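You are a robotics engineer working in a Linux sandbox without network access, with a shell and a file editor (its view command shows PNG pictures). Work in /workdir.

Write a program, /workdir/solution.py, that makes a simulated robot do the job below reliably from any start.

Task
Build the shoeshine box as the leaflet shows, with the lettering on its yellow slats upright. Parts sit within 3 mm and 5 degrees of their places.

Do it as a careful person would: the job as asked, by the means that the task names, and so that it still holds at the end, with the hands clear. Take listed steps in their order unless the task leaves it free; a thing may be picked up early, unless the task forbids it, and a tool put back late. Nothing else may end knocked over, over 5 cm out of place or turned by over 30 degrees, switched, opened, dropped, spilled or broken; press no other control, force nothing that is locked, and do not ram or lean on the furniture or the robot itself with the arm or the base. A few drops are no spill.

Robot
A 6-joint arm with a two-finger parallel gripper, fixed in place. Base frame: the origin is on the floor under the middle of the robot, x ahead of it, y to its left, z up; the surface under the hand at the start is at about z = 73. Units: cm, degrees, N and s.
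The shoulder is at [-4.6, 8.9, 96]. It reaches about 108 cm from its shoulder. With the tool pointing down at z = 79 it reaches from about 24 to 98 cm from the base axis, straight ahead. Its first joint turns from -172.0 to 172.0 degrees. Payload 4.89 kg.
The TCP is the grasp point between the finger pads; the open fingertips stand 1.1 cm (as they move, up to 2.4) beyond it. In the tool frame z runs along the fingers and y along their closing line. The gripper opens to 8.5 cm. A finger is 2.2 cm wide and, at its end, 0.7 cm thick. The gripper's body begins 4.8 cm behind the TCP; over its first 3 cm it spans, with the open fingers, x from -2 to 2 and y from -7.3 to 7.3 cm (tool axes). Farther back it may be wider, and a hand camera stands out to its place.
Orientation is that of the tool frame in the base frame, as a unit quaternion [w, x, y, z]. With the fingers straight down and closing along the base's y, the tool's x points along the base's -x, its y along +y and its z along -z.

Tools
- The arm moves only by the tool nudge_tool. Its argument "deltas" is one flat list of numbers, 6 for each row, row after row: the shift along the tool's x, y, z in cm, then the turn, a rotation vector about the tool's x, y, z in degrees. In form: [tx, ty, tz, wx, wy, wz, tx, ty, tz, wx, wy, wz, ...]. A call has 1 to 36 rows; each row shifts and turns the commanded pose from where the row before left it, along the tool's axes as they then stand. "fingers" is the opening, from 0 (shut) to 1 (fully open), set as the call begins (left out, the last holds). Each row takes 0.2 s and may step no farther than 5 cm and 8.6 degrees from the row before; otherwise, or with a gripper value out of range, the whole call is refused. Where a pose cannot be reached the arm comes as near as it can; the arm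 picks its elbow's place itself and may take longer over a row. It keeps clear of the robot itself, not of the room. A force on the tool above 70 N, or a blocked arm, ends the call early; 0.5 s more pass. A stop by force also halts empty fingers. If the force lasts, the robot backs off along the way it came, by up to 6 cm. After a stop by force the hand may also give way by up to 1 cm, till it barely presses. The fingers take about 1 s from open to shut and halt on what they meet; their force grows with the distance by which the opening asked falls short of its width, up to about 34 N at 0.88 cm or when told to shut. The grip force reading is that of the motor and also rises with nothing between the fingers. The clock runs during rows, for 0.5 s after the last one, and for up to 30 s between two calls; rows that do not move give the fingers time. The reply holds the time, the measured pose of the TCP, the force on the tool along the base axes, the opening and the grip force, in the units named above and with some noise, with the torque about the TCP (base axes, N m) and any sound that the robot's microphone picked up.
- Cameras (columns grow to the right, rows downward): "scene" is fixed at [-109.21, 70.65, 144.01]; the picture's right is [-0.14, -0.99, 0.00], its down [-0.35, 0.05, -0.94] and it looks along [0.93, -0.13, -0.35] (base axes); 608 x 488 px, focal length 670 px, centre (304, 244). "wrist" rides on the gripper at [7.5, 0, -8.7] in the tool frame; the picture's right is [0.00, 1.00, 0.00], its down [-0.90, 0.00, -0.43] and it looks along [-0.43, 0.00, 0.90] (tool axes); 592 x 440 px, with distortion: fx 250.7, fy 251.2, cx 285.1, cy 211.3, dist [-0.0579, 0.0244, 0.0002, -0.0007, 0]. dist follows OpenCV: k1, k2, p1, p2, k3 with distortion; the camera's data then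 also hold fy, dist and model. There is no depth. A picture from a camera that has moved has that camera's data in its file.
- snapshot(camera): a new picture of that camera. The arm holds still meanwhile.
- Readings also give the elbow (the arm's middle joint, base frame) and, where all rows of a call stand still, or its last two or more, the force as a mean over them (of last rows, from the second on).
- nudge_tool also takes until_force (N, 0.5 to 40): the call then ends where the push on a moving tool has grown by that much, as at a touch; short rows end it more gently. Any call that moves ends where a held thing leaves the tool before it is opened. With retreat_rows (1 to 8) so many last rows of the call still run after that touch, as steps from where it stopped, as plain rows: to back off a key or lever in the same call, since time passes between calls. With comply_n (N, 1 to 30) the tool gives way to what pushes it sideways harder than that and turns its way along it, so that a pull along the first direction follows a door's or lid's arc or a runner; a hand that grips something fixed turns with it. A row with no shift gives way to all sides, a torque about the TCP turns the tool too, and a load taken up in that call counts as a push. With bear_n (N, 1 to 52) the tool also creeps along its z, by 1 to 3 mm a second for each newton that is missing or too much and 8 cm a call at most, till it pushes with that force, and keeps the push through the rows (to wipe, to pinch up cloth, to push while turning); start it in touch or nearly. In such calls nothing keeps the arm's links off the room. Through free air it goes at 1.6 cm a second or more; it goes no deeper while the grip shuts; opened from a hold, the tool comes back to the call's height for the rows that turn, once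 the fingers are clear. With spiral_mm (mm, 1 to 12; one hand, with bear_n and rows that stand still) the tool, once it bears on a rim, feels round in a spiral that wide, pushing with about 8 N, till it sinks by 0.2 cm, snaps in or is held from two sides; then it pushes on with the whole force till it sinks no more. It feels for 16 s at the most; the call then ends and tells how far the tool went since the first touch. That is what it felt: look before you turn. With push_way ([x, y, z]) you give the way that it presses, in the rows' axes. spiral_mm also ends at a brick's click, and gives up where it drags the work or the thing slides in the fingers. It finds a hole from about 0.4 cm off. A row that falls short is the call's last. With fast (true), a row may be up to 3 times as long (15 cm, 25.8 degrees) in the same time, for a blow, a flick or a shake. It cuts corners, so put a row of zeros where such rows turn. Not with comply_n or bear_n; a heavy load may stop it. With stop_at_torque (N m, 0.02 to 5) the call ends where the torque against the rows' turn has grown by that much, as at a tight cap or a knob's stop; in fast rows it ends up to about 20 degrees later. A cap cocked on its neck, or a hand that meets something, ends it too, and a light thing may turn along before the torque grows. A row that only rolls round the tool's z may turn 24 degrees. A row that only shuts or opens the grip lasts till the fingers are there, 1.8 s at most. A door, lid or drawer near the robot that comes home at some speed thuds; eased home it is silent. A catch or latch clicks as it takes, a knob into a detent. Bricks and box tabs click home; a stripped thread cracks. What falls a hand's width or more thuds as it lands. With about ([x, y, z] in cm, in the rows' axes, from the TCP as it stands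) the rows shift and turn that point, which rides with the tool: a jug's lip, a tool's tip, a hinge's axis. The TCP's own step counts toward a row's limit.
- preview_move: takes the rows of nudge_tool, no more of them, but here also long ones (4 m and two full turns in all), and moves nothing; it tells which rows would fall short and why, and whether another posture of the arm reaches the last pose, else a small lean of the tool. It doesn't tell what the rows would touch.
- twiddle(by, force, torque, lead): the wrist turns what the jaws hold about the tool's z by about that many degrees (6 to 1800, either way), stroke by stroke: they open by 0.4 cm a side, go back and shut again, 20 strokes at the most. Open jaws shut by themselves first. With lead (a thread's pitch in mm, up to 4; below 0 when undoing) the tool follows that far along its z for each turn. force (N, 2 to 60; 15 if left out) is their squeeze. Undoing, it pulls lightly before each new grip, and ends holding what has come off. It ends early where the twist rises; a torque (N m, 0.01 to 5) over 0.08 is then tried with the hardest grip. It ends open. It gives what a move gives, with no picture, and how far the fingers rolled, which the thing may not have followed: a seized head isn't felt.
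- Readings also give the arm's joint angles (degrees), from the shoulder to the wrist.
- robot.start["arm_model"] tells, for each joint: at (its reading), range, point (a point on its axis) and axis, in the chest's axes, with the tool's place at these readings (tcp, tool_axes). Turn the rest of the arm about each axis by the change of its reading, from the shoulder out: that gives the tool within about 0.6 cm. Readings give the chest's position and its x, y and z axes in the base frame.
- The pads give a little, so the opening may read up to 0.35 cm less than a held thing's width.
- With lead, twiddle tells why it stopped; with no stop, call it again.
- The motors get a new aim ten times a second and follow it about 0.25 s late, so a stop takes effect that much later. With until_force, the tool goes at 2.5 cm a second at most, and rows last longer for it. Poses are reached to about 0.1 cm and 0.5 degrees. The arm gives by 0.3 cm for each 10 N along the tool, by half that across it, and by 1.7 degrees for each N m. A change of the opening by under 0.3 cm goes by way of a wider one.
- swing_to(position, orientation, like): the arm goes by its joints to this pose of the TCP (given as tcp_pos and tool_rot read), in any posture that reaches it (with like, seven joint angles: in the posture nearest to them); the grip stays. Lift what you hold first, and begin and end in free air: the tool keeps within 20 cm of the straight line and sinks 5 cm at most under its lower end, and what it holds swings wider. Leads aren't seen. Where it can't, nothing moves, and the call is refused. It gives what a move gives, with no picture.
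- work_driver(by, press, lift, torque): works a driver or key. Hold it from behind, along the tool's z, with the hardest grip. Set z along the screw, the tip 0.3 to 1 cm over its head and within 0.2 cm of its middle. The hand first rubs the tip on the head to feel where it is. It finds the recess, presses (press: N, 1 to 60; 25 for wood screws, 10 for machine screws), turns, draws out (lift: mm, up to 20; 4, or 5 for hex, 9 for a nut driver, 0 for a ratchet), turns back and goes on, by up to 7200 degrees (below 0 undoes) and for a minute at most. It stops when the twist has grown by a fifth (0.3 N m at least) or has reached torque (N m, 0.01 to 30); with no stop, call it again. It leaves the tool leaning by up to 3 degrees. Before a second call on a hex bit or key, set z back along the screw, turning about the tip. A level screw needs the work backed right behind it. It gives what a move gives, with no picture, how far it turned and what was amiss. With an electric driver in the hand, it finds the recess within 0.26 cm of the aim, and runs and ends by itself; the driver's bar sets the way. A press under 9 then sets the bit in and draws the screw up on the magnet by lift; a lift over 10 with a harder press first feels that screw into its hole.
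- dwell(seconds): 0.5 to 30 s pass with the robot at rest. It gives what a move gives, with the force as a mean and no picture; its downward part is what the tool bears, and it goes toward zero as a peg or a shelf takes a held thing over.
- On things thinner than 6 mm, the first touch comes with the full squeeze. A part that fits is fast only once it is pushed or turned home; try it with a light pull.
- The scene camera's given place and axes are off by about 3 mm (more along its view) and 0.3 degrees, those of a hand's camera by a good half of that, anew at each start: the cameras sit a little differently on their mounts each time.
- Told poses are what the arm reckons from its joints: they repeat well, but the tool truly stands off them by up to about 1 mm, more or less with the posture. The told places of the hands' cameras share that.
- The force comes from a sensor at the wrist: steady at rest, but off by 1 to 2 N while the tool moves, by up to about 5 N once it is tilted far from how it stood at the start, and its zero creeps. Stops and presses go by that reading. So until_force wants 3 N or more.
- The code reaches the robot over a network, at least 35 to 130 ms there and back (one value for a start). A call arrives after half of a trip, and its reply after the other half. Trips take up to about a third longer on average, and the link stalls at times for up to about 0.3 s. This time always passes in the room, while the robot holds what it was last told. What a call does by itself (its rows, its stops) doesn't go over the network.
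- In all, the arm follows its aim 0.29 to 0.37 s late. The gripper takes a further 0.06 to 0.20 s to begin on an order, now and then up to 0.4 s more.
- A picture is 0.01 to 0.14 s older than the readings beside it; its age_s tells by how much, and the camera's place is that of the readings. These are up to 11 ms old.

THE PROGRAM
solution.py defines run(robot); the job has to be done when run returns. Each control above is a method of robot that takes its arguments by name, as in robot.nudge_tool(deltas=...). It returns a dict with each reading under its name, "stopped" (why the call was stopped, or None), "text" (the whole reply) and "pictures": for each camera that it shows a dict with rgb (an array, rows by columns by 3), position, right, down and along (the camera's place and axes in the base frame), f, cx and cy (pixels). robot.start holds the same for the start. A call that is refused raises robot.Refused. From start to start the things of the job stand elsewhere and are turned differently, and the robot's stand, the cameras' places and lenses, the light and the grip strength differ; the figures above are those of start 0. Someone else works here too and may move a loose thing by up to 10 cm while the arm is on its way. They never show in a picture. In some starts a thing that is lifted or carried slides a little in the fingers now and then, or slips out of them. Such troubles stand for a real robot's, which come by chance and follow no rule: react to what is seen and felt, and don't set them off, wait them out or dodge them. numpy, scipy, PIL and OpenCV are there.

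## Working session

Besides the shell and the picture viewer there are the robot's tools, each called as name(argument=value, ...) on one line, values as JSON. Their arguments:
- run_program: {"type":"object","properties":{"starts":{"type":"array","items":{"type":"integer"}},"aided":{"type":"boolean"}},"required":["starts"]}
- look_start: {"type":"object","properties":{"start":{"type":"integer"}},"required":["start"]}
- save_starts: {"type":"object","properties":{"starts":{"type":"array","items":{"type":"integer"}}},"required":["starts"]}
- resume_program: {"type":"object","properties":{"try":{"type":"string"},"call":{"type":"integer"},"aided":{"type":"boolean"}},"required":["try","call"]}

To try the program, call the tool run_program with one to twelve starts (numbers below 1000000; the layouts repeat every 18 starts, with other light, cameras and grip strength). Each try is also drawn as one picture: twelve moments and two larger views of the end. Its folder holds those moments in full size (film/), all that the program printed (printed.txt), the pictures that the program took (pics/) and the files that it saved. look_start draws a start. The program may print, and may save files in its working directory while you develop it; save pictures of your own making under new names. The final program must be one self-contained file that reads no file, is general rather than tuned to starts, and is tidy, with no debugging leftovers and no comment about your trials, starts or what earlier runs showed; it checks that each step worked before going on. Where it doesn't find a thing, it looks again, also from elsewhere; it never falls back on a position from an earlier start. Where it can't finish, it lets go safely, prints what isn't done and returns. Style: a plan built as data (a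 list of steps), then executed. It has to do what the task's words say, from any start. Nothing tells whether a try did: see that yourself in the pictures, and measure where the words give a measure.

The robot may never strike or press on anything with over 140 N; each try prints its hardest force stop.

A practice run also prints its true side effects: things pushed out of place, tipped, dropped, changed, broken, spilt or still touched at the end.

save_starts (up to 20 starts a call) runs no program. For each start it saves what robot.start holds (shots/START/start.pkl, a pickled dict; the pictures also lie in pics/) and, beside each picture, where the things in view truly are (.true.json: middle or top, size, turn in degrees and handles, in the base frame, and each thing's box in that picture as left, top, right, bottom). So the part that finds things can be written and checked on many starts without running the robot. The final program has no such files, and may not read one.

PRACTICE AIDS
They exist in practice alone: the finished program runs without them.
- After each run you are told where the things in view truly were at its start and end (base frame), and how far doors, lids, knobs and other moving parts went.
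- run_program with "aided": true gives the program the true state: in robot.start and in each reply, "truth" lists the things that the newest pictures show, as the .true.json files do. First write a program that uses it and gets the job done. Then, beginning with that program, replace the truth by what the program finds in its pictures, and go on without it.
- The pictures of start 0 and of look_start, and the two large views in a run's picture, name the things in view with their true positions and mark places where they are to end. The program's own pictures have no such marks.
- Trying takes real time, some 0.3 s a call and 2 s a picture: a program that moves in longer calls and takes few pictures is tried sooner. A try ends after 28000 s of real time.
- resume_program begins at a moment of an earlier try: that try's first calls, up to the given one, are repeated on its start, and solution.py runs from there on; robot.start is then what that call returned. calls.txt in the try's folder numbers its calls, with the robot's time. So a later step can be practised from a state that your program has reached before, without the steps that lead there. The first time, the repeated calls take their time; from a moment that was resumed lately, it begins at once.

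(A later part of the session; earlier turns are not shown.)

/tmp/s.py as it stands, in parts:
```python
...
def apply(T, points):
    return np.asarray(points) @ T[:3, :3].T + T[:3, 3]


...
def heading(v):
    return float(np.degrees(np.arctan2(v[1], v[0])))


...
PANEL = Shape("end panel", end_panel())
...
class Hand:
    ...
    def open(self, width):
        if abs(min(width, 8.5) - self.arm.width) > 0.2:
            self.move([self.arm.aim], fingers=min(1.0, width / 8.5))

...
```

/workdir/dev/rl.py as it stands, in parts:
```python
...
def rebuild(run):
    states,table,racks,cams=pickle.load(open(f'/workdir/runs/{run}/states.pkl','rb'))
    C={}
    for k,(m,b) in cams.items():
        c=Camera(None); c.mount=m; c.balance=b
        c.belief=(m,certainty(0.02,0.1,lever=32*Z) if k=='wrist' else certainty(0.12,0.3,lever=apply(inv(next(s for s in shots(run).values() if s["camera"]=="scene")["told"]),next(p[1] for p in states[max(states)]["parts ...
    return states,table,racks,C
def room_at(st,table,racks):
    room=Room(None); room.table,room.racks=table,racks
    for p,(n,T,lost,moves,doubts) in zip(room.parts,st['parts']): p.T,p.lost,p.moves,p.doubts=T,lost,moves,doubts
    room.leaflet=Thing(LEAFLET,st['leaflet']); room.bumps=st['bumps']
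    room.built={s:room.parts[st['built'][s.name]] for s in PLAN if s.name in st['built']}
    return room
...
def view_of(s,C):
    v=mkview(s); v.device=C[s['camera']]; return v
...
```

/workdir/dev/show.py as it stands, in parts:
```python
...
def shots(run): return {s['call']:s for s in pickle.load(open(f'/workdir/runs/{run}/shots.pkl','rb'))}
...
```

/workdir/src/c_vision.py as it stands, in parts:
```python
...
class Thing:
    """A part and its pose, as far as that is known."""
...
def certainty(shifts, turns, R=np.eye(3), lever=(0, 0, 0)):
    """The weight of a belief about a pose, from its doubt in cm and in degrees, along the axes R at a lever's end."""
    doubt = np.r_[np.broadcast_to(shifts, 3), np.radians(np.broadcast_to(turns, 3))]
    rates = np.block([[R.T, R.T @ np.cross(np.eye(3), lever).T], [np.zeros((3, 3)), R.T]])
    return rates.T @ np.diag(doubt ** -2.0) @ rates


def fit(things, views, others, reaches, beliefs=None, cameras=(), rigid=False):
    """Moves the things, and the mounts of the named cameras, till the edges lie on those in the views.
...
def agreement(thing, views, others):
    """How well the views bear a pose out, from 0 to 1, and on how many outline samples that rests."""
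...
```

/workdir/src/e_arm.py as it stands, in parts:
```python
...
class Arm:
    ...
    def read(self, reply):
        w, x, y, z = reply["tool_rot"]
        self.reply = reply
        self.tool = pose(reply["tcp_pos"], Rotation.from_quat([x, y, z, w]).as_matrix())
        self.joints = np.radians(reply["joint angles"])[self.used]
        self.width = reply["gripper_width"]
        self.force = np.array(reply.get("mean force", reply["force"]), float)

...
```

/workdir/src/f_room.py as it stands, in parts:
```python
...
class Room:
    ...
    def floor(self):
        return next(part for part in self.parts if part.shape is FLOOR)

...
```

View /workdir/v/a.png

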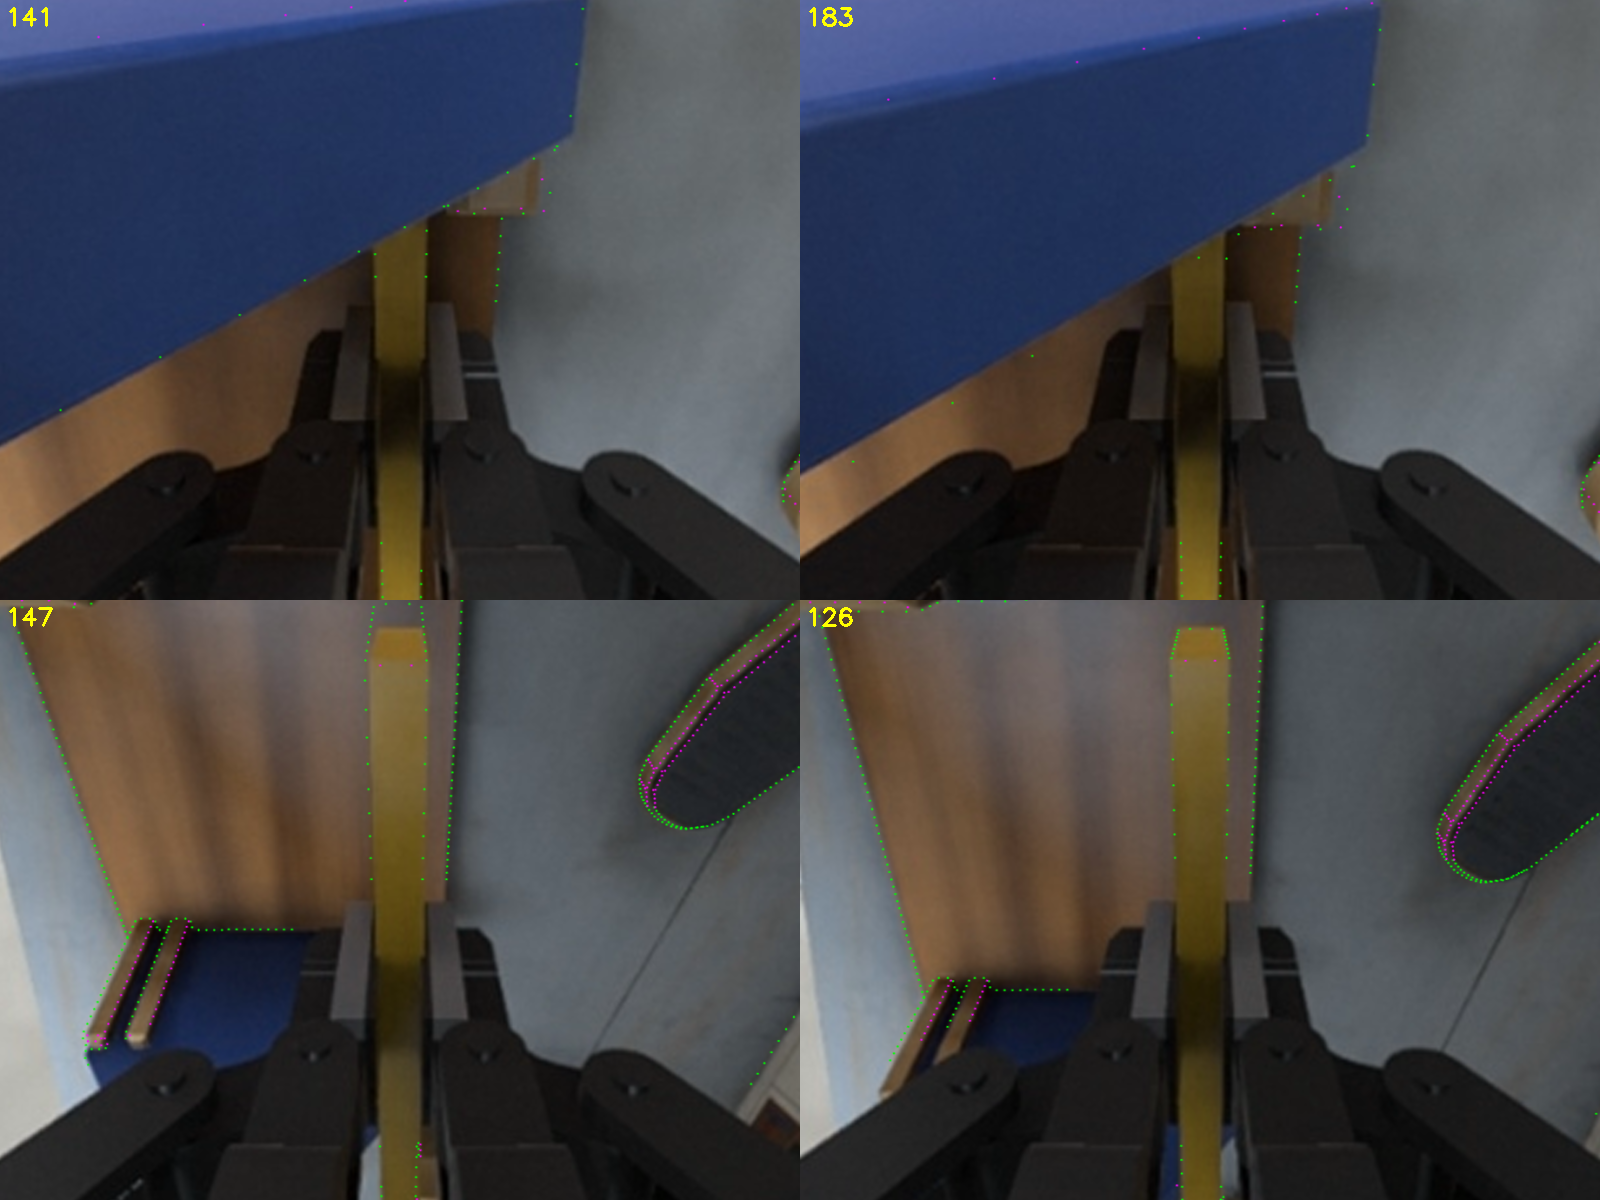

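View /workdir/v/b.png

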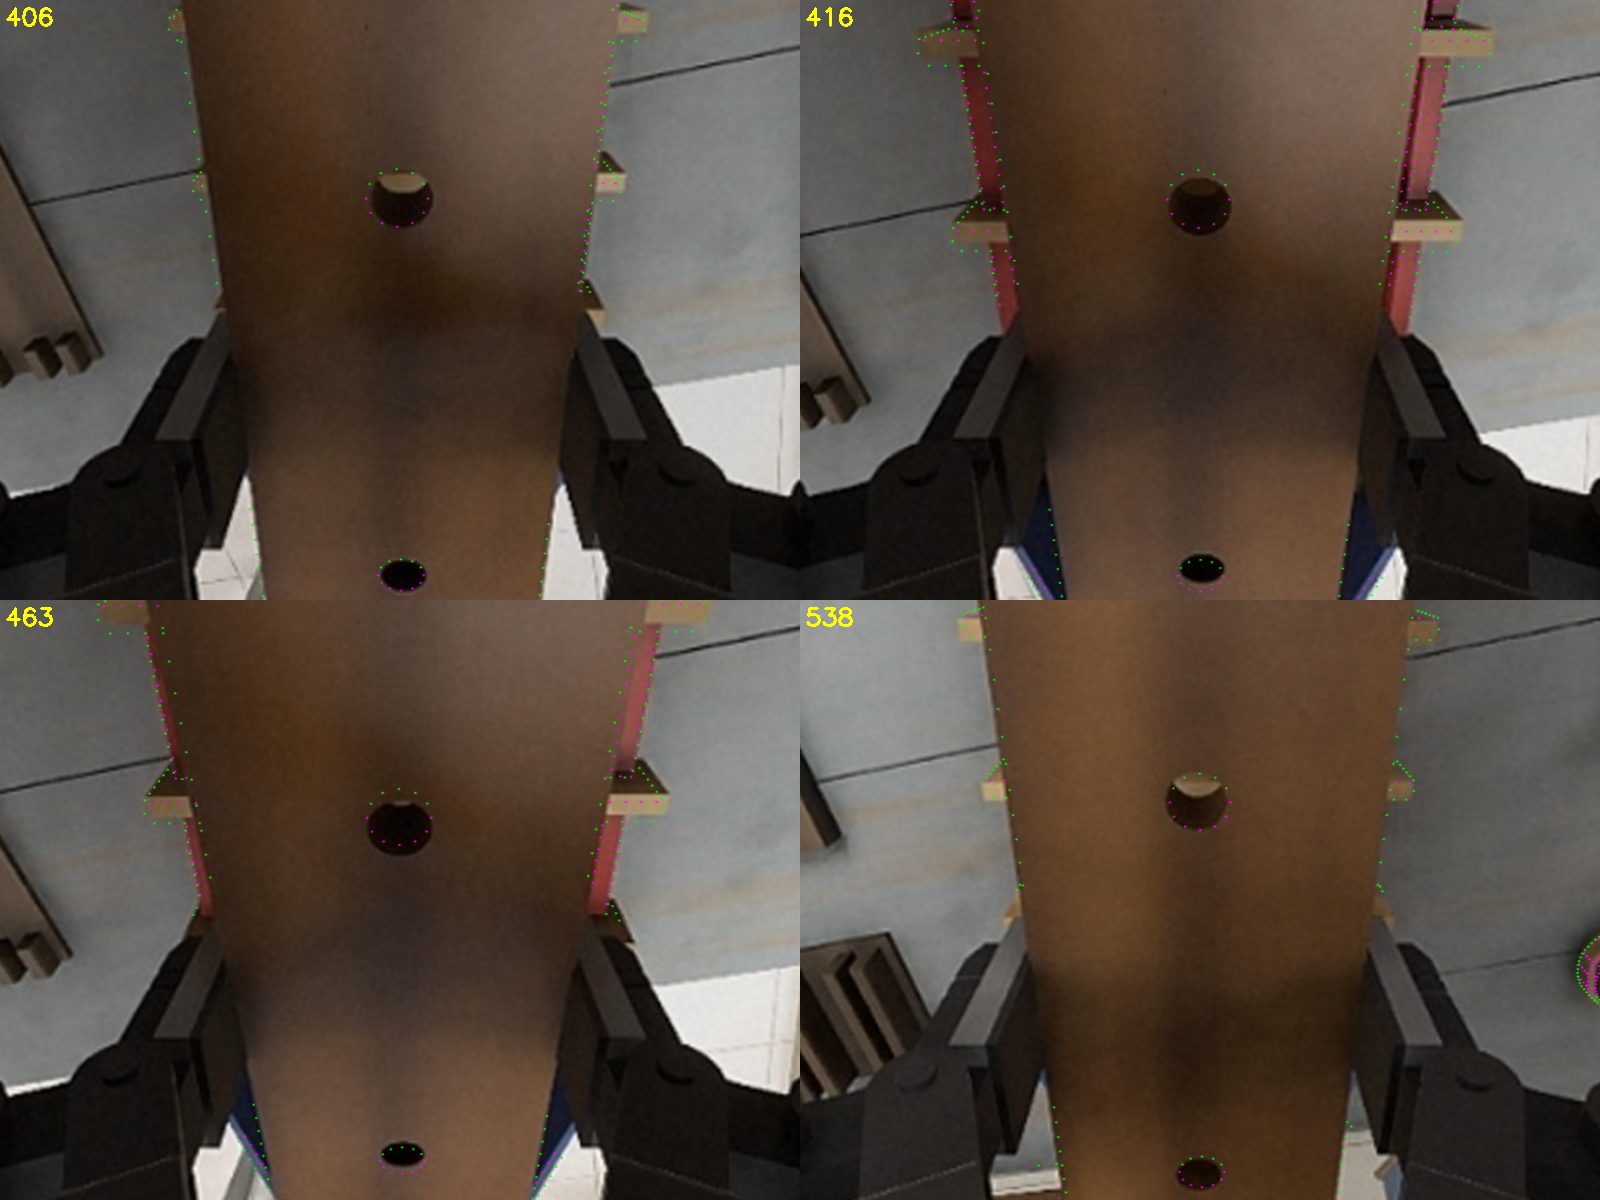

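```bash
cd /workdir && sed -n '/^40[7-9] /,/^41[6] /p;/^45[6-9] /,/^46[2] /p;/^54[0-9] /p' runs/023_start101/moves.txt | cut -c1-170; cat > dev/g3.py <<'EOF'
import sys; sys.argv=['x','lib']
exec(open('/workdir/dev/rl.py').read())
run='023_start101'
S=shots(run); states,table,racks,C=rebuild(run)
for c in sorted(S):
    if 380<c<555 and S[c]['camera']=='wrist':
        st=states[c]; room=room_at(st,table,racks); F=room.floor.T
        s=f"{c} floor {F[:2,3].round(2)} {heading(F[:3,0]):.2f}"
        if st['held']:
            T=S[c]['tool']@st['held'][1]['hold']; s+=f" top {T[:3,3].round(2)} {heading(T[:3,0]):.2f} up {T[2,:3].round(3)}"
        else:
            v=view_of(S[c],C)
            for p in room.box:
                if p.shape is PANEL and agreement(p,[v],room.things)[1]>50:
                    t=Thing(PANEL,p.T); fit([t],[v],[o for o in room.things if o is not p],(3,2,1.5),{t:(t.T,certainty(0.1,1.0))})
                    s+=f" tenon {(apply(inv(F),apply(t.T,[0,0,14.8]))).round(2)}"
        print(s)
EOF
python dev/g3.py
```

```text
408 725.2 7 {'until_force': 6.0} [45.84, 32.49, 91.29] [0.2, 0.1, -1.9] [-0.01, 0.01, 0.01] 5.6 
409 726.5 3 {} [45.83, 32.49, 91.3] [-0.03, 0.2, -1.57] [-0.05, 0.03, 0.01] 5.6 
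410 728.8 10 {'until_force': 9.0} [45.87, 32.53, 90.3] [-0.1, 0.4, 0.0] [-0.08, -0.03, -0.01] 5.6 stopped in row 9: the force on the tool chang
411 730.1 3 {} [45.87, 32.53, 90.3] [-0.07, 0.76, -0.85] [-0.01, -0.06, 0.0] 5.6 
412 732.0 6 {} [45.89, 32.54, 90.3] [-0.43, 0.47, 3.78] [0.08, -0.22, 0.0] 5.6 
413 733.8 6 {} [45.86, 32.54, 90.29] [-0.09, -1.39, 8.11] [0.0, -0.02, 0.01] 5.6 
414 735.7 6 {} [45.95, 32.57, 90.26] [-1.45, -0.06, 14.91] [0.01, 0.05, 0.01] 5.6 
415 736.8 2 {} [45.87, 32.52, 90.27] [-1.2, 0.2, 8.3] [0.04, -0.14, 0.04] 5.6 
418 739.2 7 {} [45.86, 32.52, 92.34] [0.1, -0.1, -2.6] [0.02, -0.01, -0.01] 5.6 
419 740.7 4 {} [45.89, 32.55, 96.94] [0.0, 0.4, -1.8] [-0.05, -0.02, -0.01] 5.6 
420 742.9 4 {'until_force': 9.0} [45.92, 32.52, 93.94] [-0.3, 0.1, -1.3] [-0.02, -0.04, 0.01] 5.6 
423 745.4 7 {'until_force': 6.0} [45.93, 32.53, 91.37] [0.2, 0.6, -1.7] [-0.09, 0.0, 0.0] 5.6 
424 746.5 2 {} [45.93, 32.53, 91.37] [0.4, 0.3, -1.6] [-0.04, 0.04, -0.01] 5.6 
425 747.5 2 {} [45.79, 32.45, 91.26] [0.4, 0.7, -2.2] [-0.1, 0.05, 0.0] 5.6 
426 748.6 2 {} [45.92, 32.53, 91.32] [0.6, 0.0, -2.1] [-0.01, 0.05, -0.01] 5.6 
427 749.8 3 {} [45.92, 32.53, 91.32] [0.46, -0.09, -2.08] [-0.02, 0.05, -0.01] 5.6 
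428 752.4 10 {'until_force': 9.0} [45.93, 32.5, 90.25] [-0.6, -0.2, 0.4] [0.01, -0.05, 0.0] 5.6 stopped in row 10: the force on the tool chan
429 753.6 3 {} [45.94, 32.51, 90.29] [-0.19, 0.18, 0.04] [0.1, -0.25, 0.02] 5.6 
430 755.5 6 {} [45.96, 32.52, 90.25] [-0.73, 0.27, 4.02] [0.07, -0.18, 0.03] 5.6 
431 757.4 6 {} [45.96, 32.52, 90.24] [-1.11, -0.21, 9.39] [0.09, -0.08, -0.03] 5.6 
432 758.5 2 {} [45.92, 32.5, 90.25] [0.8, -1.3, 4.4] [0.06, -0.08, 0.0] 5.6 
435 760.7 6 {} [45.88, 32.49, 92.34] [0.5, -0.3, -2.7] [0.04, 0.08, -0.03] 5.6 
436 762.2 4 {} [45.9, 32.52, 96.87] [-0.5, 0.0, -1.9] [-0.02, -0.07, -0.01] 5.6 
437 764.4 4 {'until_force': 9.0} [45.95, 32.6, 93.88] [0.0, 0.2, -1.5] [-0.04, -0.01, -0.01] 5.6 
440 766.9 7 {'until_force': 6.0} [46.08, 32.67, 91.37] [0.0, 0.5, -1.5] [-0.08, -0.01, 0.0] 5.6 
441 768.2 3 {} [46.08, 32.67, 91.38] [0.05, 0.17, -1.28] [-0.04, 0.02, 0.0] 5.6 
442 770.0 10 {'until_force': 9.0} [46.22, 32.68, 90.87] [1.2, -0.1, -0.4] [0.06, 0.06, -0.04] 5.6 stopped in row 6: the force on the tool chang
443 771.3 3 {} [46.11, 32.71, 90.89] [0.5, 0.04, -0.74] [-0.03, -0.06, -0.03] 5.6 
444 773.1 6 {} [46.14, 32.73, 90.88] [-0.87, 0.03, 4.11] [0.09, -0.08, -0.02] 5.6 
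445 775.0 6 {} [46.18, 32.74, 90.89] [-0.54, -0.11, 9.32] [0.13, 0.0, -0.04] 5.6 
446 776.1 2 {} [46.14, 32.71, 90.89] [-1.3, 1.3, 5.4] [-0.02, 0.24, -0.07] 5.6 
449 778.1 5 {} [46.11, 32.69, 92.35] [0.0, 0.0, -2.1] [-0.02, 0.0, -0.02] 5.6 
450 779.6 2 {'until_force': 9.0} [45.91, 32.62, 93.89] [0.2, 0.5, -2.7] [-0.1, 0.03, -0.02] 5.6 
453 782.1 7 {'until_force': 6.0} [45.88, 32.5, 91.35] [0.3, 0.3, -1.8] [-0.06, 0.02, -0.01] 5.6 
454 783.1 2 {} [45.79, 32.4, 91.26] [-0.2, 0.5, -2.1] [-0.08, -0.04, 0.0] 5.6 
455 784.2 2 {} [45.8, 32.51, 91.33] [0.1, 0.2, -1.9] [-0.02, 0.01, -0.02] 5.6 
456 785.3 2 {} [45.68, 32.42, 91.3] [0.0, 0.2, -1.6] [-0.03, 0.0, -0.01] 5.6 
456 785.3 2 {} [45.68, 32.42, 91.3] [0.0, 0.2, -1.6] [-0.03, 0.0, -0.01] 5.6 
457 786.5 3 {} [45.68, 32.42, 91.29] [0.07, 0.19, -1.83] [-0.03, 0.0, 0.0] 5.6 
457 786.5 3 {} [45.68, 32.42, 91.29] [0.07, 0.19, -1.83] [-0.03, 0.0, 0.0] 5.6 
458 789.0 10 {'until_force': 9.0} [45.79, 32.45, 90.22] [-0.4, -0.3, 0.0] [0.07, -0.16, -0.01] 5.6 stopped in row 10: the force on the tool chan
458 789.0 10 {'until_force': 9.0} [45.79, 32.45, 90.22] [-0.4, -0.3, 0.0] [0.07, -0.16, -0.01] 5.6 stopped in row 10: the force on the tool chan
459 790.3 3 {} [45.79, 32.44, 90.22] [-0.12, -0.08, -0.18] [0.07, -0.08, -0.01] 5.6 
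459 790.3 3 {} [45.79, 32.44, 90.22] [-0.12, -0.08, -0.18] [0.07, -0.08, -0.01] 5.6 
460 792.2 6 {} [45.82, 32.46, 90.22] [0.01, 0.3, 3.83] [0.1, -0.21, -0.01] 5.6 
460 792.2 6 {} [45.82, 32.46, 90.22] [0.01, 0.3, 3.83] [0.1, -0.21, -0.01] 5.6 
461 794.0 6 {} [45.81, 32.47, 90.21] [0.86, -0.63, 8.58] [-0.14, 0.15, -0.01] 5.6 
461 794.0 6 {} [45.81, 32.47, 90.21] [0.86, -0.63, 8.58] [-0.14, 0.15, -0.01] 5.6 
462 795.1 2 {} [45.78, 32.47, 90.21] [1.1, -0.8, 3.1] [0.05, -0.11, -0.01] 5.6 
462 795.1 2 {} [45.78, 32.47, 90.21] [1.1, -0.8, 3.1] [0.05, -0.11, -0.01] 5.6 
465 797.3 6 {} [45.76, 32.48, 92.36] [0.6, 0.5, -2.4] [-0.09, 0.08, -0.02] 5.6 
466 798.8 4 {} [46.0, 32.55, 96.93] [-0.2, 0.0, -1.9] [-0.02, -0.02, -0.02] 5.6 
467 801.1 4 {'until_force': 9.0} [46.02, 32.56, 93.86] [0.4, 0.1, -1.3] [-0.04, 0.04, -0.01] 5.6 
470 803.6 7 {'until_force': 6.0} [45.99, 32.8, 91.28] [0.2, 0.0, -1.9] [-0.02, 0.02, -0.01] 5.6 
471 804.7 2 {} [45.88, 32.71, 91.23] [0.5, 0.5, -1.0] [-0.07, 0.05, -0.01] 5.6 
472 805.9 3 {} [45.88, 32.71, 91.23] [0.13, 0.46, -1.27] [-0.05, -0.02, -0.01] 5.6 
473 808.3 10 {'until_force': 9.0} [45.85, 32.7, 90.18] [0.3, -0.2, 0.7] [-0.05, 0.07, -0.01] 5.6 stopped in row 9: the force on the tool chang
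474 809.6 3 {} [45.85, 32.71, 90.18] [-0.44, -0.23, 0.04] [0.03, -0.19, 0.0] 5.6 
475 811.5 6 {} [45.88, 32.72, 90.18] [-0.98, 0.14, 4.71] [-0.06, -0.07, 0.01] 5.6 
476 813.3 6 {} [45.86, 32.72, 90.18] [-0.11, -1.34, 9.26] [-0.13, 0.0, 0.01] 5.6 
477 814.4 2 {} [45.89, 32.74, 90.18] [-0.6, 0.5, 4.3] [-0.12, -0.01, 0.04] 5.6 
480 816.7 6 {} [45.83, 32.7, 92.32] [0.0, 0.3, -2.5] [-0.08, 0.01, -0.01] 5.6 
481 823.3 29 {} [45.8, 32.43, 96.89] [0.3, 0.5, -2.2] [-0.04, -0.01, -0.01] 5.6 
482 825.6 4 {'until_force': 9.0} [45.79, 32.37, 93.86] [0.1, 0.7, -2.5] [-0.08, -0.05, 0.0] 5.6 
485 827.8 6 {'until_force': 6.0} [45.8, 32.23, 91.7] [0.4, 0.8, -2.0] [-0.09, 0.01, -0.01] 5.6 
486 828.9 2 {} [45.71, 32.26, 91.67] [-0.2, 0.5, -2.1] [-0.06, -0.07, -0.02] 5.6 
487 830.0 2 {} [45.68, 32.15, 91.6] [-0.2, 0.4, -2.3] [-0.04, -0.08, -0.02] 5.6 
488 831.2 3 {} [45.68, 32.15, 91.6] [-0.09, 0.45, -2.36] [-0.02, -0.06, -0.02] 5.6 
489 833.7 10 {'until_force': 9.0} [45.71, 32.21, 90.58] [-0.1, 1.0, 1.1] [-0.15, 0.19, 0.03] 5.6 stopped in row 9: the force on the tool chang
490 834.9 3 {} [45.72, 32.12, 90.59] [-0.4, 1.34, -0.85] [-0.02, -0.16, 0.09] 5.6 
491 836.8 6 {} [45.74, 32.15, 90.58] [-0.83, 0.98, 3.89] [-0.11, 0.02, 0.12] 5.6 
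492 838.7 6 {} [45.77, 32.19, 90.58] [-1.25, 0.66, 8.25] [-0.08, -0.05, 0.12] 5.6 
493 839.8 2 {} [45.73, 32.15, 90.59] [-1.8, 2.3, 3.5] [0.06, -0.3, 0.11] 5.6 
496 842.0 6 {} [45.82, 32.13, 92.66] [0.3, 0.5, -3.4] [-0.05, -0.02, -0.01] 5.6 
497 848.9 31 {} [17.18, 63.15, 95.81] [0.5, -0.1, -1.6] [-0.01, 0.06, -0.05] 5.6 
498 856.4 8 {'until_force': 9.0} [17.2, 63.21, 79.88] [-0.3, 0.1, -1.0] [-0.01, -0.06, -0.01] 5.6 
499 857.4 2 {} [17.07, 63.03, 79.65] [0.8, -0.1, -1.7] [-0.02, 0.12, -0.03] 5.6 
502 858.8 2 {'until_force': 6.0} [17.07, 63.03, 79.65] [0.7, 0.0, -1.5] [-0.03, 0.09, -0.02] 5.6 
503 859.9 2 {} [17.05, 62.92, 79.73] [-0.1, 0.8, -1.5] [-0.13, -0.01, -0.01] 5.6 
504 861.5 5 {'until_force': 6.0} [17.04, 62.93, 77.52] [0.0, -0.3, -1.3] [0.03, 0.01, -0.03] 5.6 
505 864.2 11 {'until_force': 3.0} [17.05, 62.94, 76.85] [0.3, 0.4, -0.1] [-0.09, 0.04, -0.03] 5.6 stopped in row 10: the force on the tool chan
506 865.3 2 {} [17.05, 62.92, 76.91] [0.0, 0.0, -1.6] [-0.02, 0.0, -0.03] 5.6 
507 866.9 1 {'fingers': 0.76} [17.06, 62.92, 76.92] [0.01, 0.19, -0.79] [-0.06, -0.02, -0.02] 6.56 
508 868.8 6 {} [17.98, 63.82, 82.78] [0.2, -0.3, -1.3] [-0.01, 0.05, -0.05] 6.56 
510 874.7 25 {} [51.41, 29.86, 94.87] [-0.07, 0.5, -0.89] [-0.13, -0.07, -0.02] 6.56 
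511 875.9 1 {'fingers': 1.0} [51.4, 29.86, 94.87] [-0.26, 1.09, -0.92] [-0.15, -0.09, -0.01] 8.52 
513 880.3 18 {} [43.59, 26.48, 94.81] [0.27, -0.29, -0.87] [0.04, -0.01, -0.02] 8.52 
514 881.4 2 {} [43.61, 26.58, 95.02] [-0.1, -0.1, -1.2] [0.02, -0.02, -0.01] 8.52 
516 885.8 18 {} [40.27, 34.36, 95.01] [0.32, -0.08, -0.95] [0.07, 0.04, -0.02] 8.52 
518 890.2 18 {} [48.04, 37.71, 95.03] [-0.18, 0.37, -1.27] [-0.06, -0.03, -0.02] 8.52 
520 902.7 36 {} [28.5, 57.12, 95.14] [0.4, 0.1, -1.3] [-0.01, 0.02, -0.01] 8.52 
521 906.3 15 {} [16.82, 62.62, 95.22] [-0.4, 0.0, -0.4] [0.01, -0.07, -0.01] 8.52 
522 910.6 5 {'until_force': 9.0} [16.76, 62.64, 87.12] [-0.4, -0.5, -0.6] [0.04, -0.07, 0.0] 8.52 
523 911.7 2 {} [16.89, 62.76, 87.0] [-0.5, -0.1, -0.7] [0.02, -0.1, -0.01] 8.52 
525 912.9 1 {'fingers': np.float64(0.89)} [16.88, 62.76, 87.0] [-0.24, -0.25, -0.85] [0.03, -0.11, -0.01] 7.64 
526 914.3 4 {} [16.78, 62.73, 80.99] [-0.2, 0.3, -0.7] [-0.04, -0.03, 0.01] 7.64 
528 916.9 9 {'until_force': 6.0} [16.79, 62.76, 76.85] [-0.2, 0.5, -0.5] [-0.07, -0.05, -0.01] 7.64 
529 918.6 5 {'until_force': 4.0} [16.81, 62.78, 75.98] [-0.4, 0.2, -0.7] [-0.05, -0.08, 0.0] 7.64 
530 920.9 1 {'fingers': 0.0} [16.83, 62.78, 75.99] [0.17, 0.45, -0.69] [0.0, -0.06, -0.02] 5.6 
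531 922.1 3 {} [16.83, 62.78, 75.99] [-0.05, -0.01, -0.22] [0.03, -0.09, -0.02] 5.6 
532 924.4 8 {} [16.81, 62.78, 81.94] [0.2, 0.0, -2.6] [0.0, 0.0, -0.03] 5.6 
535 932.3 34 {} [45.95, 32.51, 96.74] [-0.3, 0.9, -2.6] [-0.12, -0.06, -0.01] 5.6 
536 934.5 4 {'until_force': 9.0} [45.95, 32.55, 93.73] [0.5, -0.1, -1.5] [0.0, 0.04, -0.01] 5.6 
537 935.6 2 {} [45.84, 32.46, 93.9] [-0.3, -0.5, -2.2] [0.08, -0.05, -0.02] 5.6 
540 937.9 6 {'until_force': 6.0} [45.67, 32.46, 91.43] [-0.3, 0.1, -1.6] [-0.02, -0.07, -0.01] 5.6 
540 937.9 6 {'until_force': 6.0} [45.67, 32.46, 91.43] [-0.3, 0.1, -1.6] [-0.02, -0.07, -0.01] 5.6 
541 939.0 2 {} [45.78, 32.43, 91.51] [0.2, 0.2, -1.2] [-0.04, 0.04, -0.01] 5.6 
541 939.0 2 {} [45.78, 32.43, 91.51] [0.2, 0.2, -1.2] [-0.04, 0.04, -0.01] 5.6 
542 940.2 3 {} [45.78, 32.43, 91.48] [0.11, 0.31, -1.31] [-0.08, 0.0, -0.02] 5.6 
542 940.2 3 {} [45.78, 32.43, 91.48] [0.11, 0.31, -1.31] [-0.08, 0.0, -0.02] 5.6 
543 942.9 10 {'until_force': 9.0} [45.76, 32.4, 89.79] [-0.9, -0.6, 4.8] [0.11, -0.06, -0.04] 5.6 
543 942.9 10 {'until_force': 9.0} [45.76, 32.4, 89.79] [-0.9, -0.6, 4.8] [0.11, -0.06, -0.04] 5.6 
544 944.1 3 {} [45.76, 32.4, 89.79] [-0.86, -0.48, 4.32] [0.1, -0.11, -0.02] 5.6 
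544 944.1 3 {} [45.76, 32.4, 89.79] [-0.86, -0.48, 4.32] [0.1, -0.11, -0.02] 5.6 
545 946.0 6 {} [45.81, 32.43, 89.8] [-1.56, -0.44, 8.93] [0.07, -0.02, -0.04] 5.6 
545 946.0 6 {} [45.81, 32.43, 89.8] [-1.56, -0.44, 8.93] [0.07, -0.02, -0.04] 5.6 
546 947.1 2 {} [45.74, 32.38, 89.79] [0.3, 0.4, 2.0] [0.05, -0.03, -0.04] 5.6 
546 947.1 2 {} [45.74, 32.38, 89.79] [0.3, 0.4, 2.0] [0.05, -0.03, -0.04] 5.6 
549 948.5 1 {'fingers': 0.76} [45.76, 32.36, 89.62] [-0.06, 0.33, 0.13] [-0.08, -0.08, -0.01] 6.52 
549 948.5 1 {'fingers': 0.76} [45.76, 32.36, 89.62] [-0.06, 0.33, 0.13] [-0.08, -0.08, -0.01] 6.52 
550 950.1 5 {} [45.74, 32.43, 95.62] [-0.1, -0.1, -1.2] [0.01, -0.03, -0.03] 6.52 
553 956.6 22 {} [16.27, 77.63, 95.81] [0.0, 0.4, -0.6] [-0.06, -0.01, -0.01] 6.52 
554 958.8 1 {'fingers': 1.0} [16.16, 77.65, 95.84] [-0.48, 0.05, -0.56] [0.0, -0.05, -0.02] 8.52 
555 963.3 5 {'until_force': 9.0} [16.11, 77.69, 87.11] [-0.4, -0.2, -0.4] [0.0, -0.07, 0.0] 8.52 
556 964.4 2 {} [16.23, 77.77, 86.79] [-0.5, -0.1, -0.6] [0.01, -0.09, -0.01] 8.52 
558 965.8 3 {} [16.05, 77.73, 80.84] [0.1, -0.1, -0.6] [0.02, 0.0, -0.02] 8.52 
560 968.4 9 {'until_force': 6.0} [15.83, 77.79, 76.72] [-0.2, 0.6, -0.2] [-0.09, -0.05, 0.0] 8.52 
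561 970.0 5 {'until_force': 4.0} [15.69, 77.74, 75.87] [0.3, 0.9, -0.5] [-0.12, 0.04, -0.01] 8.52 
562 971.9 1 {'fingers': 0.0} [15.7, 77.78, 75.91] [0.06, 0.31, 0.97] [-0.07, 0.0, -0.01] 7.4 
563 973.2 3 {} [15.7, 77.78, 75.91] [-0.01, 0.02, 2.05] [-0.08, 0.01, -0.01] 7.4 
564 975.4 8 {} [15.71, 77.83, 81.89] [0.2, 0.5, -1.5] [-0.07, 0.01, -0.02] 7.4 
567 981.9 27 {} [40.42, 28.88, 98.27] [-0.1, -0.1, -1.6] [0.01, -0.01, -0.01] 7.4 
568 984.2 4 {'until_force': 9.0} [40.42, 28.93, 95.26] [-0.5, 0.0, -1.2] [-0.02, -0.09, -0.01] 7.4 
569 985.3 2 {} [40.28, 28.76, 95.39] [0.5, 0.8, -1.3] [-0.13, 0.05, -0.02] 7.4 
572 987.8 7 {'until_force': 6.0} [40.34, 28.72, 92.78] [-0.2, 0.8, -0.8] [-0.13, -0.04, -0.01] 7.4 
573 989.1 3 {} [40.34, 28.72, 92.79] [-0.08, 0.8, -0.94] [-0.11, -0.07, -0.01] 7.4 
574 991.5 9 {'until_force': 9.0} [40.31, 28.74, 91.34] [-1.6, 1.3, 4.3] [0.19, -0.1, 0.04] 7.4 
575 992.8 3 {} [40.32, 28.72, 91.34] [-1.38, 1.4, 4.05] [0.16, -0.19, 0.04] 7.4 
576 994.7 6 {} [40.39, 28.72, 91.3] [-2.35, 1.34, 9.05] [0.18, -0.24, 0.04] 7.4 
577 996.5 6 {} [40.36, 28.7, 91.26] [-1.34, 0.15, 14.4] [0.05, 0.03, 0.0] 7.4 
578 997.6 2 {} [40.35, 28.7, 91.26] [0.3, 1.0, 6.5] [0.05, -0.07, -0.01] 7.4 
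581 999.6 1 {'fingers': 0.98} [40.35, 28.69, 91.26] [-0.07, -0.04, -0.56] [0.02, -0.03, -0.02] 8.32 
582 1001.3 5 {} [40.61, 28.38, 96.94] [-0.3, 0.7, -1.3] [-0.1, -0.07, -0.03] 8.32 
585 1005.2 13 {} [42.34, 60.59, 96.83] [-0.4, 0.2, -1.6] [-0.03, -0.08, -0.02] 8.32 
586 1010.0 6 {'until_force': 9.0} [42.34, 60.54, 87.59] [-0.3, 0.1, -0.3] [-0.02, -0.06, -0.01] 8.28 
588 1011.3 1 {'fingers': np.float64(0.91)} [42.34, 60.54, 87.59] [-0.08, 0.02, -0.48] [0.0, -0.03, 0.0] 7.68 
589 1012.5 3 {} [42.27, 60.24, 81.74] [-0.2, 0.2, -0.5] [-0.04, -0.06, -0.01] 7.68 
591 1015.1 9 {'until_force': 6.0} [42.25, 60.1, 77.56] [0.0, 0.4, -0.3] [-0.06, -0.02, 0.01] 7.68 
592 1016.8 5 {'until_force': 4.0} [42.26, 60.11, 76.6] [0.1, -0.5, -0.2] [0.08, -0.01, -0.02] 7.68 
593 1018.8 1 {'fingers': 0.0} [42.26, 60.1, 76.63] [-0.19, -0.1, -0.3] [0.01, -0.1, -0.02] 5.72 
594 1020.1 3 {} [42.26, 60.1, 76.63] [-0.14, 0.03, -0.28] [0.01, -0.07, -0.02] 5.72 
595 1022.4 8 {} [42.21, 60.07, 82.71] [-0.2, 0.6, -1.1] [-0.09, -0.05, -0.01] 5.72 
598 1024.1 3 {'until_force': 6.0} [42.33, 60.05, 82.67] [0.0, 0.3, -1.3] [-0.05, -0.02, -0.02] 5.72 
599 1025.2 2 {} [42.26, 60.07, 82.68] [-0.3, 0.0, -1.3] [-0.02, -0.07, -0.01] 5.72 
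600 1026.2 2 {} [42.14, 60.08, 82.74] [0.2, 0.6, -0.6] [-0.08, -0.01, -0.02] 5.72 
601 1027.3 2 {} [42.14, 60.08, 82.74] [0.0, 0.3, -0.5] [-0.04, -0.04, -0.01] 5.72 
602 1030.2 11 {'until_force': 6.0} [42.13, 60.13, 77.53] [-0.3, 0.1, -0.9] [-0.03, -0.07, 0.0] 5.72 
603 1033.2 11 {'until_force': 3.0} [42.13, 60.07, 76.67] [-0.4, 0.4, 0.0] [-0.06, -0.08, -0.01] 5.72 stopped in row 11: the force on the tool chan
604 1034.3 2 {} [42.13, 60.07, 76.67] [-0.3, 0.3, -0.2] [-0.07, -0.06, -0.02] 5.72 
605 1035.4 1 {'fingers': 0.78} [42.13, 60.07, 76.67] [-0.29, 0.25, -0.33] [-0.02, -0.05, -0.02] 6.64 
606 1037.3 6 {} [42.2, 60.33, 82.66] [-0.6, 0.4, -1.0] [-0.06, -0.12, -0.01] 6.64 
608 1041.3 16 {} [48.3, 60.16, 94.99] [-0.46, 0.52, -0.65] [-0.08, -0.07, -0.01] 6.64 
609 1042.5 1 {'fingers': 1.0} [48.3, 60.16, 94.98] [-0.48, 0.6, -0.56] [-0.08, -0.06, -0.01] 8.52 
610 1043.7 2 {} [48.12, 60.39, 94.99] [-0.5, 0.1, -1.1] [-0.01, -0.1, -0.01] 8.52 
612 1048.2 18 {} [42.43, 54.13, 95.01] [0.26, 0.7, -0.93] [-0.14, 0.01, -0.02] 8.52 
614 1052.6 18 {} [36.2, 59.83, 94.98] [0.17, 0.05, -1.05] [-0.03, -0.02, -0.01] 8.52 
616 1057.0 18 {} [41.91, 66.11, 94.99] [-0.6, 0.03, -0.42] [0.02, -0.06, -0.02] 8.52 
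618 1059.7 8 {} [42.27, 60.24, 94.97] [-0.1, 0.2, -0.8] [-0.02, -0.04, -0.02] 8.52 
619 1063.7 5 {'until_force': 9.0} [42.28, 60.28, 87.73] [-0.4, 0.2, -0.3] [-0.03, -0.07, -0.02] 8.52 
621 1064.9 1 {'fingers': np.float64(0.91)} [42.28, 60.28, 87.74] [-0.5, 0.21, -0.05] [-0.03, -0.11, -0.02] 7.72 
622 1066.3 4 {} [42.03, 60.39, 81.7] [-0.5, 0.4, -0.5] [-0.05, -0.08, -0.01] 7.72 
624 1068.9 9 {'until_force': 6.0} [41.95, 60.41, 77.58] [0.3, 0.8, -0.1] [-0.11, 0.04, -0.01] 7.72 
625 1070.6 5 {'until_force': 4.0} [41.96, 60.32, 76.65] [-0.5, 0.7, -0.2] [-0.09, -0.1, -0.02] 7.72 
626 1072.7 1 {'fingers': 0.0} [41.96, 60.32, 76.68] [-0.52, 0.35, -0.11] [-0.05, -0.09, -0.02] 5.72 
627 1073.9 3 {} [41.96, 60.32, 76.68] [-0.71, 0.32, -0.24] [-0.06, -0.16, -0.01] 5.72 
628 1076.2 8 {} [41.89, 60.37, 82.68] [-0.7, 0.3, -1.5] [-0.03, -0.13, -0.02] 5.72 
631 1081.0 19 {} [51.03, 35.88, 98.91] [0.0, 0.8, -1.0] [-0.11, -0.01, -0.01] 5.72 
632 1083.2 4 {'until_force': 9.0} [51.06, 35.88, 95.92] [-0.4, 0.1, -0.6] [0.0, -0.08, -0.02] 5.72 
635 1085.8 7 {'until_force': 6.0} [51.08, 35.9, 93.31] [-0.3, 0.4, -0.7] [-0.05, -0.07, -0.01] 5.72 
636 1086.8 2 {} [51.07, 35.89, 93.19] [-0.3, 0.0, -0.6] [0.01, -0.06, -0.01] 5.72 
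637 1087.9 2 {} [51.17, 35.89, 93.29] [-0.2, 0.2, -1.5] [-0.03, -0.05, -0.03] 5.72 
638 1089.2 3 {} [51.17, 35.89, 93.29] [-0.31, 0.29, -1.42] [-0.04, -0.09, -0.02] 5.72 
639 1091.7 9 {'until_force': 9.0} [51.15, 35.83, 91.79] [-0.8, 0.3, 4.5] [-0.21, -0.07, -0.02] 5.72 
640 1092.9 3 {} [51.16, 35.84, 91.78] [-1.11, 0.1, 4.55] [-0.17, -0.09, -0.01] 5.72 
641 1094.8 6 {} [51.18, 35.86, 91.78] [-1.77, -0.66, 10.95] [-0.16, -0.09, -0.02] 5.72 
642 1095.8 2 {} [51.15, 35.84, 91.78] [0.0, -1.6, 4.5] [-0.12, -0.13, -0.04] 5.72 
645 1097.8 1 {'fingers': 0.78} [51.14, 35.86, 91.78] [-0.81, 0.42, -0.48] [-0.02, -0.15, -0.01] 6.6 
646 1099.7 6 {} [51.14, 35.96, 97.59] [0.0, 0.5, -0.9] [-0.07, -0.02, -0.03] 6.6 
649 1105.5 23 {} [57.87, 27.8, 98.05] [-0.82, 0.54, -0.78] [-0.08, -0.12, -0.02] 6.6 
650 1107.0 1 {'fingers': 1.0} [57.87, 27.8, 98.06] [-0.83, 0.7, -0.39] [-0.09, -0.13, -0.02] 8.52 
652 1111.4 18 {} [41.03, 20.37, 98.03] [-0.04, 0.28, -0.88] [0.0, -0.01, -0.02] 8.52 
653 1112.5 2 {} [41.25, 20.32, 98.01] [-0.7, 0.3, -0.3] [-0.04, -0.13, -0.02] 8.52 
655 1116.9 18 {} [33.78, 37.08, 97.91] [-0.55, 0.14, -0.63] [0.01, -0.11, -0.02] 8.52 
657 1121.3 18 {} [50.61, 44.57, 97.96] [-0.67, 0.08, -0.72] [-0.02, -0.12, -0.03] 8.52 
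660 1128.3 20 {} [16.61, 40.78, 106.11] [0.6, 0.7, -1.1] [-0.07, 0.05, -0.03] 8.52 
661 1129.6 3 {'until_force': 9.0} [16.64, 40.81, 106.11] [0.19, 0.84, -1.14] [-0.13, -0.01, -0.02] 8.52 
382 floor [45.83 32.46] 33.10 top [46.06 32.53 74.65] 33.33 up [0.003 0.008 1.   ]
386 floor [45.83 32.46] 33.10 tenon [-11.05   0.01  15.56] tenon [11.26 -0.08 15.52]
392 floor [45.82 32.43] 33.07
395 floor [45.82 32.43] 33.07
401 floor [45.82 32.43] 33.07 top [16.82 62.76 81.12] 45.18 up [0. 0. 1.]
406 floor [45.82 32.43] 33.07 top [45.83 32.47 93.01] 33.21 up [0.004 0.005 1.   ]
416 floor [45.83 32.45] 33.11 top [45.88 32.52 89.42] 33.01 up [0.009 0.003 1.   ]
421 floor [45.83 32.45] 33.11 top [45.9  32.49 93.12] 33.09 up [0.002 0.001 1.   ]
433 floor [45.83 32.46] 33.15 top [45.91 32.47 89.46] 33.09 up [0.003 0.005 1.   ]
438 floor [45.83 32.46] 33.15 top [45.88 32.53 93.09] 33.15 up [-0.     0.001  1.   ]
447 floor [45.84 32.47] 33.19 top [46.05 32.63 90.09] 33.15 up [0.002 0.004 1.   ]
451 floor [45.84 32.47] 33.19 top [45.84 32.54 93.09] 33.14 up [-0.001 -0.     1.   ]
463 floor [45.84 32.48] 33.22 top [45.73 32.4  89.39] 33.00 up [0.008 0.006 1.   ]
468 floor [45.84 32.48] 33.22 top [45.92 32.47 93.09] 33.17 up [0.002 0.004 1.   ]
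478 floor [45.85 32.48] 33.26 top [45.8  32.64 89.41] 33.33 up [0.009 0.005 1.   ]
483 floor [45.85 32.48] 33.26 top [45.93 32.51 93.14] 33.13 up [-0.     0.007  1.   ]
494 floor [45.85 32.49] 33.25 top [45.93 32.32 89.46] 33.71 up [0.001 0.005 1.   ]
500 floor [45.85 32.49] 33.25 top [16.83 62.77 78.57] -135.35 up [-0.003 -0.006  1.   ]
509 floor [45.85 32.49] 33.25
512 floor [45.85 32.49] 33.25 tenon [-11.05   0.01  15.58] tenon [10.97 -0.07 15.55]
515 floor [45.85 32.49] 33.25 tenon [-11.07   0.06  15.59] tenon [11.01 -0.08 15.58]
517 floor [45.85 32.49] 33.25 tenon [-11.04   0.07  15.55] tenon [10.98 -0.08 15.62]
519 floor [45.85 32.49] 33.25 tenon [-11.05   0.05  15.53] tenon [10.97 -0.11 15.62]
524 floor [45.84 32.47] 32.91
527 floor [45.84 32.47] 32.91
533 floor [45.84 32.47] 32.91 top [16.79 62.77 81.06] -135.08 up [ 0.001 -0.003  1.   ]
538 floor [45.84 32.47] 32.91 top [45.84 32.48 93.03] 33.37 up [-0.002  0.006  1.   ]
547 floor [45.85 32.47] 32.91 top [45.82 32.43 88.83] 33.09 up [0.001 0.001 1.   ]
551 floor [45.85 32.47] 32.91 tenon [-11.03  -0.07  15.55] tenon [11.04 -0.03 15.55]
```

```bash
cd /workdir && cat > dev/g4.py <<'EOF'
import re,glob
for f in sorted(glob.glob('/workdir/runs/02[0-9]_*/log.txt')):
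    L=open(f).read().split('\n'); job=''
    for i,l in enumerate(L):
        if 'JOB' in l: job=l.split('JOB')[1][:22]
        if '  load ' in l:
            n=[int(x) for x in re.findall(r'\([-\d.]+, (\d+)\)',l)]
            if sum(n)<32: print(f.split('/')[3],job,l[:105],'|',L[i-1][6:24])
EOF
python dev/g4.py | head -40; grep -h NOTE runs/02[0-3]_*/log.txt | sed 's/.*NOTE //; s/^[a-z ]*: //' | sort | uniq -c | sort -rn
```

```text
020_start79  insert yellow slat [1 [147]   load [(0.74, 16), (0.46, 5)] [-2.5  -0.    0.01] [-0.   0.3 -0. ] bite 2.34 |   press 0.05 [-2.0
023_start103  insert yellow slat [2 [122]   load [(0.81, 29), (0.0, 0)] [ 0.    0.   -0.21] [ 0. -0. -0.] bite 2.33 |   press -0.05 [-1.
023_start97  insert yellow slat [1 [142]   load [(0.61, 21), (0.0, 0)] [0.13 0.   0.59] [-0.   7.7 -0. ] bite 2.16 |   press -0.05 [-1.
023_start97  insert yellow slat [1 [164]   load [(0.55, 19), (0.0, 0)] [ 0.14 -0.    0.54] [-0.   7.9 -0. ] bite 2.23 |   press 0.0 [-1.24
023_start97  insert yellow slat [1 [184]   load [(0.51, 14), (0.0, 0)] [ 0.01 -0.    0.71] [-0.  0.  0.] bite 1.47 |   press -0.0 [-1.4
023_start97  insert yellow slat [1 [203]   load [(0.57, 20), (0.0, 0)] [0.15 0.   0.56] [ 0.   7.6 -0. ] bite 2.14 |   press -0.12 [-2.
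023_start97  insert yellow slat [1 [222]   load [(0.48, 16), (0.0, 0)] [0.15 0.   0.56] [-0.   7.8 -0. ] bite 2.21 |   press -0.06 [ 2.
023_start97  insert yellow slat [1 [244]   load [(0.51, 14), (0.0, 0)] [0.02 0.   0.64] [-0.  -0.2 -0. ] bite 1.58 |   press -0.05 [-1.
     31 The shoeshine box is built.
     17 no part can be taken to its seat
      7 the sole tread slipped out of the fingers
      6 the notched slat slipped out of the fingers
      4 the yellow slat is not to be found
      4 the divider slipped out of the fingers
      3 things have shifted about the notched slat
      3 the sole tread is not to be found
      3 the divider cannot reach its seat as it is held
      2 the top board slipped out of the fingers
      2 the heel tread slipped out of the fingers
      2 the fingers missed the notched slat
      2 the end panel slipped out of the fingers
      2 it is not in its place
      2 Not done: sole tread
      2 Not done: first yellow slat
      1 the yellow slat slipped out of the fingers
      1 the yellow slat does not go into its seat
      1 the yellow slat cannot reach its seat as it is held
      1 the top board does not go into its seat
      1 the sole tread cannot reach its seat as it is held
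      1 the notched slat slid in the fingers
      1 the fingers missed the heel tread
      1 the fingers met something beside the sole tread
      1 Not done: third divider, top board, heel tread, sole tread
      1 Not done: second notched slat, first divider, second divider, third divider, top board, heel tread, sole tread
```

```bash
cd /workdir && cat > dev/g5.py <<'EOF'
import re,glob,collections
tot=collections.Counter()
for f in sorted(glob.glob('/workdir/runs/02[0-9]_*/log.txt')+glob.glob('/workdir/runs/017_*/log.txt')):
    L=open(f).read().split('\n'); job=''; seq=[]
    for l in L+['JOB']:
        if 'JOB' in l:
            if len(seq)>1 or seq and abs(seq[0])>0.3: print(f.split('/')[3],job,seq)
            if seq: tot[job[:14]]+=1
            job=l.split('JOB')[1][:22]; seq=[]
        if '  press ' in l: seq.append(float(l.split()[2]))
print(tot)
EOF
python dev/g5.py
```

```text
017_start54  insert sole tread [48 [1.27, 1.21, 0.15]
017_start55  insert end panel [46. [0.53]
017_start56  insert end panel [62. [1.28, 1.22, 1.26, -0.04]
017_start57  insert sole tread [55 [1.18, 1.13, -0.07]
017_start58  insert top board [ 2. [0.54]
017_start58  insert top board [33. [0.53]
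017_start59  insert top board [13. [1.24]
017_start60  insert notched slat [ [1.85, -0.05]
017_start60  insert top board [13. [0.69, 0.67, 0.66, 0.73, -0.06]
017_start61  insert heel tread [28 [0.4]
017_start61  insert sole tread [40 [1.16, 1.17, 0.11]
017_start62  insert sole tread [35 [1.12, 1.12, -0.09]
017_start63  insert sole tread [38 [1.21, 1.14, 0.11]
017_start64  insert heel tread [37 [1.11, 1.18, 0.16]
017_start64  insert sole tread [38 [1.13, 0.12]
020_start67  insert sole tread [31 [1.16, 0.12]
020_start68  insert divider [46.7  [0.9, 0.92, 1.12, -0.03]
020_start70  insert heel tread [28 [1.23, 1.27, 0.2]
020_start70  insert sole tread [38 [1.25, 1.16, 0.07]
020_start71  insert heel tread [16 [1.31, 1.32, 1.32, 1.32, 0.01]
020_start72  insert sole tread [49 [1.15, 0.1]
020_start79  insert sole tread [40 [1.16, 1.14, 0.03]
021_start85  insert sole tread [31 [1.14, 1.19, -0.04]
021_start87  insert yellow slat [1 [-0.06, -0.17]
021_start87  insert top board [15. [0.33]
021_start91  insert yellow slat [1 [0.34, 0.35, 0.28, 0.18]
021_start91  insert divider [58.3  [1.04, -0.01]
021_start92  insert sole tread [42 [1.04, 1.12, 0.14]
021_start93  insert divider [79.3  [-0.02, 0.11, 1.27, 1.19, 0.01]
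021_start93  insert heel tread [39 [1.16, 0.03]
021_start93  insert sole tread [55 [1.11, 1.06, 0.02]
023_start100  insert sole tread [38 [1.11, 0.01]
023_start101  insert top board [16. [0.6, 0.64, 1.28, 0.59, 0.61, 0.65]
023_start104  insert heel tread [25 [1.16, 0.07]
023_start105  insert heel tread [38 [1.17, 0.06]
023_start105  insert sole tread [34 [1.27, 1.19, 0.18]
023_start95  insert end panel [60. [0.43]
023_start96  insert notched slat [ [-0.04, -0.03]
023_start96  insert sole tread [40 [1.06, 0.07]
023_start97  insert yellow slat [1 [-0.05, 0.0, -0.0, -0.12, -0.06, -0.05]
023_start97  insert sole tread [40 [1.19, 1.2, 0.06]
023_start98  insert heel tread [40 [0.46]
023_start99  insert sole tread [38 [1.27, 1.23, 0.13]
Counter({' insert divide': 143, ' insert yellow': 97, ' insert end pa': 96, ' insert notche': 95, ' insert top bo': 48, ' insert heel t': 45, ' insert sole t': 43})
```

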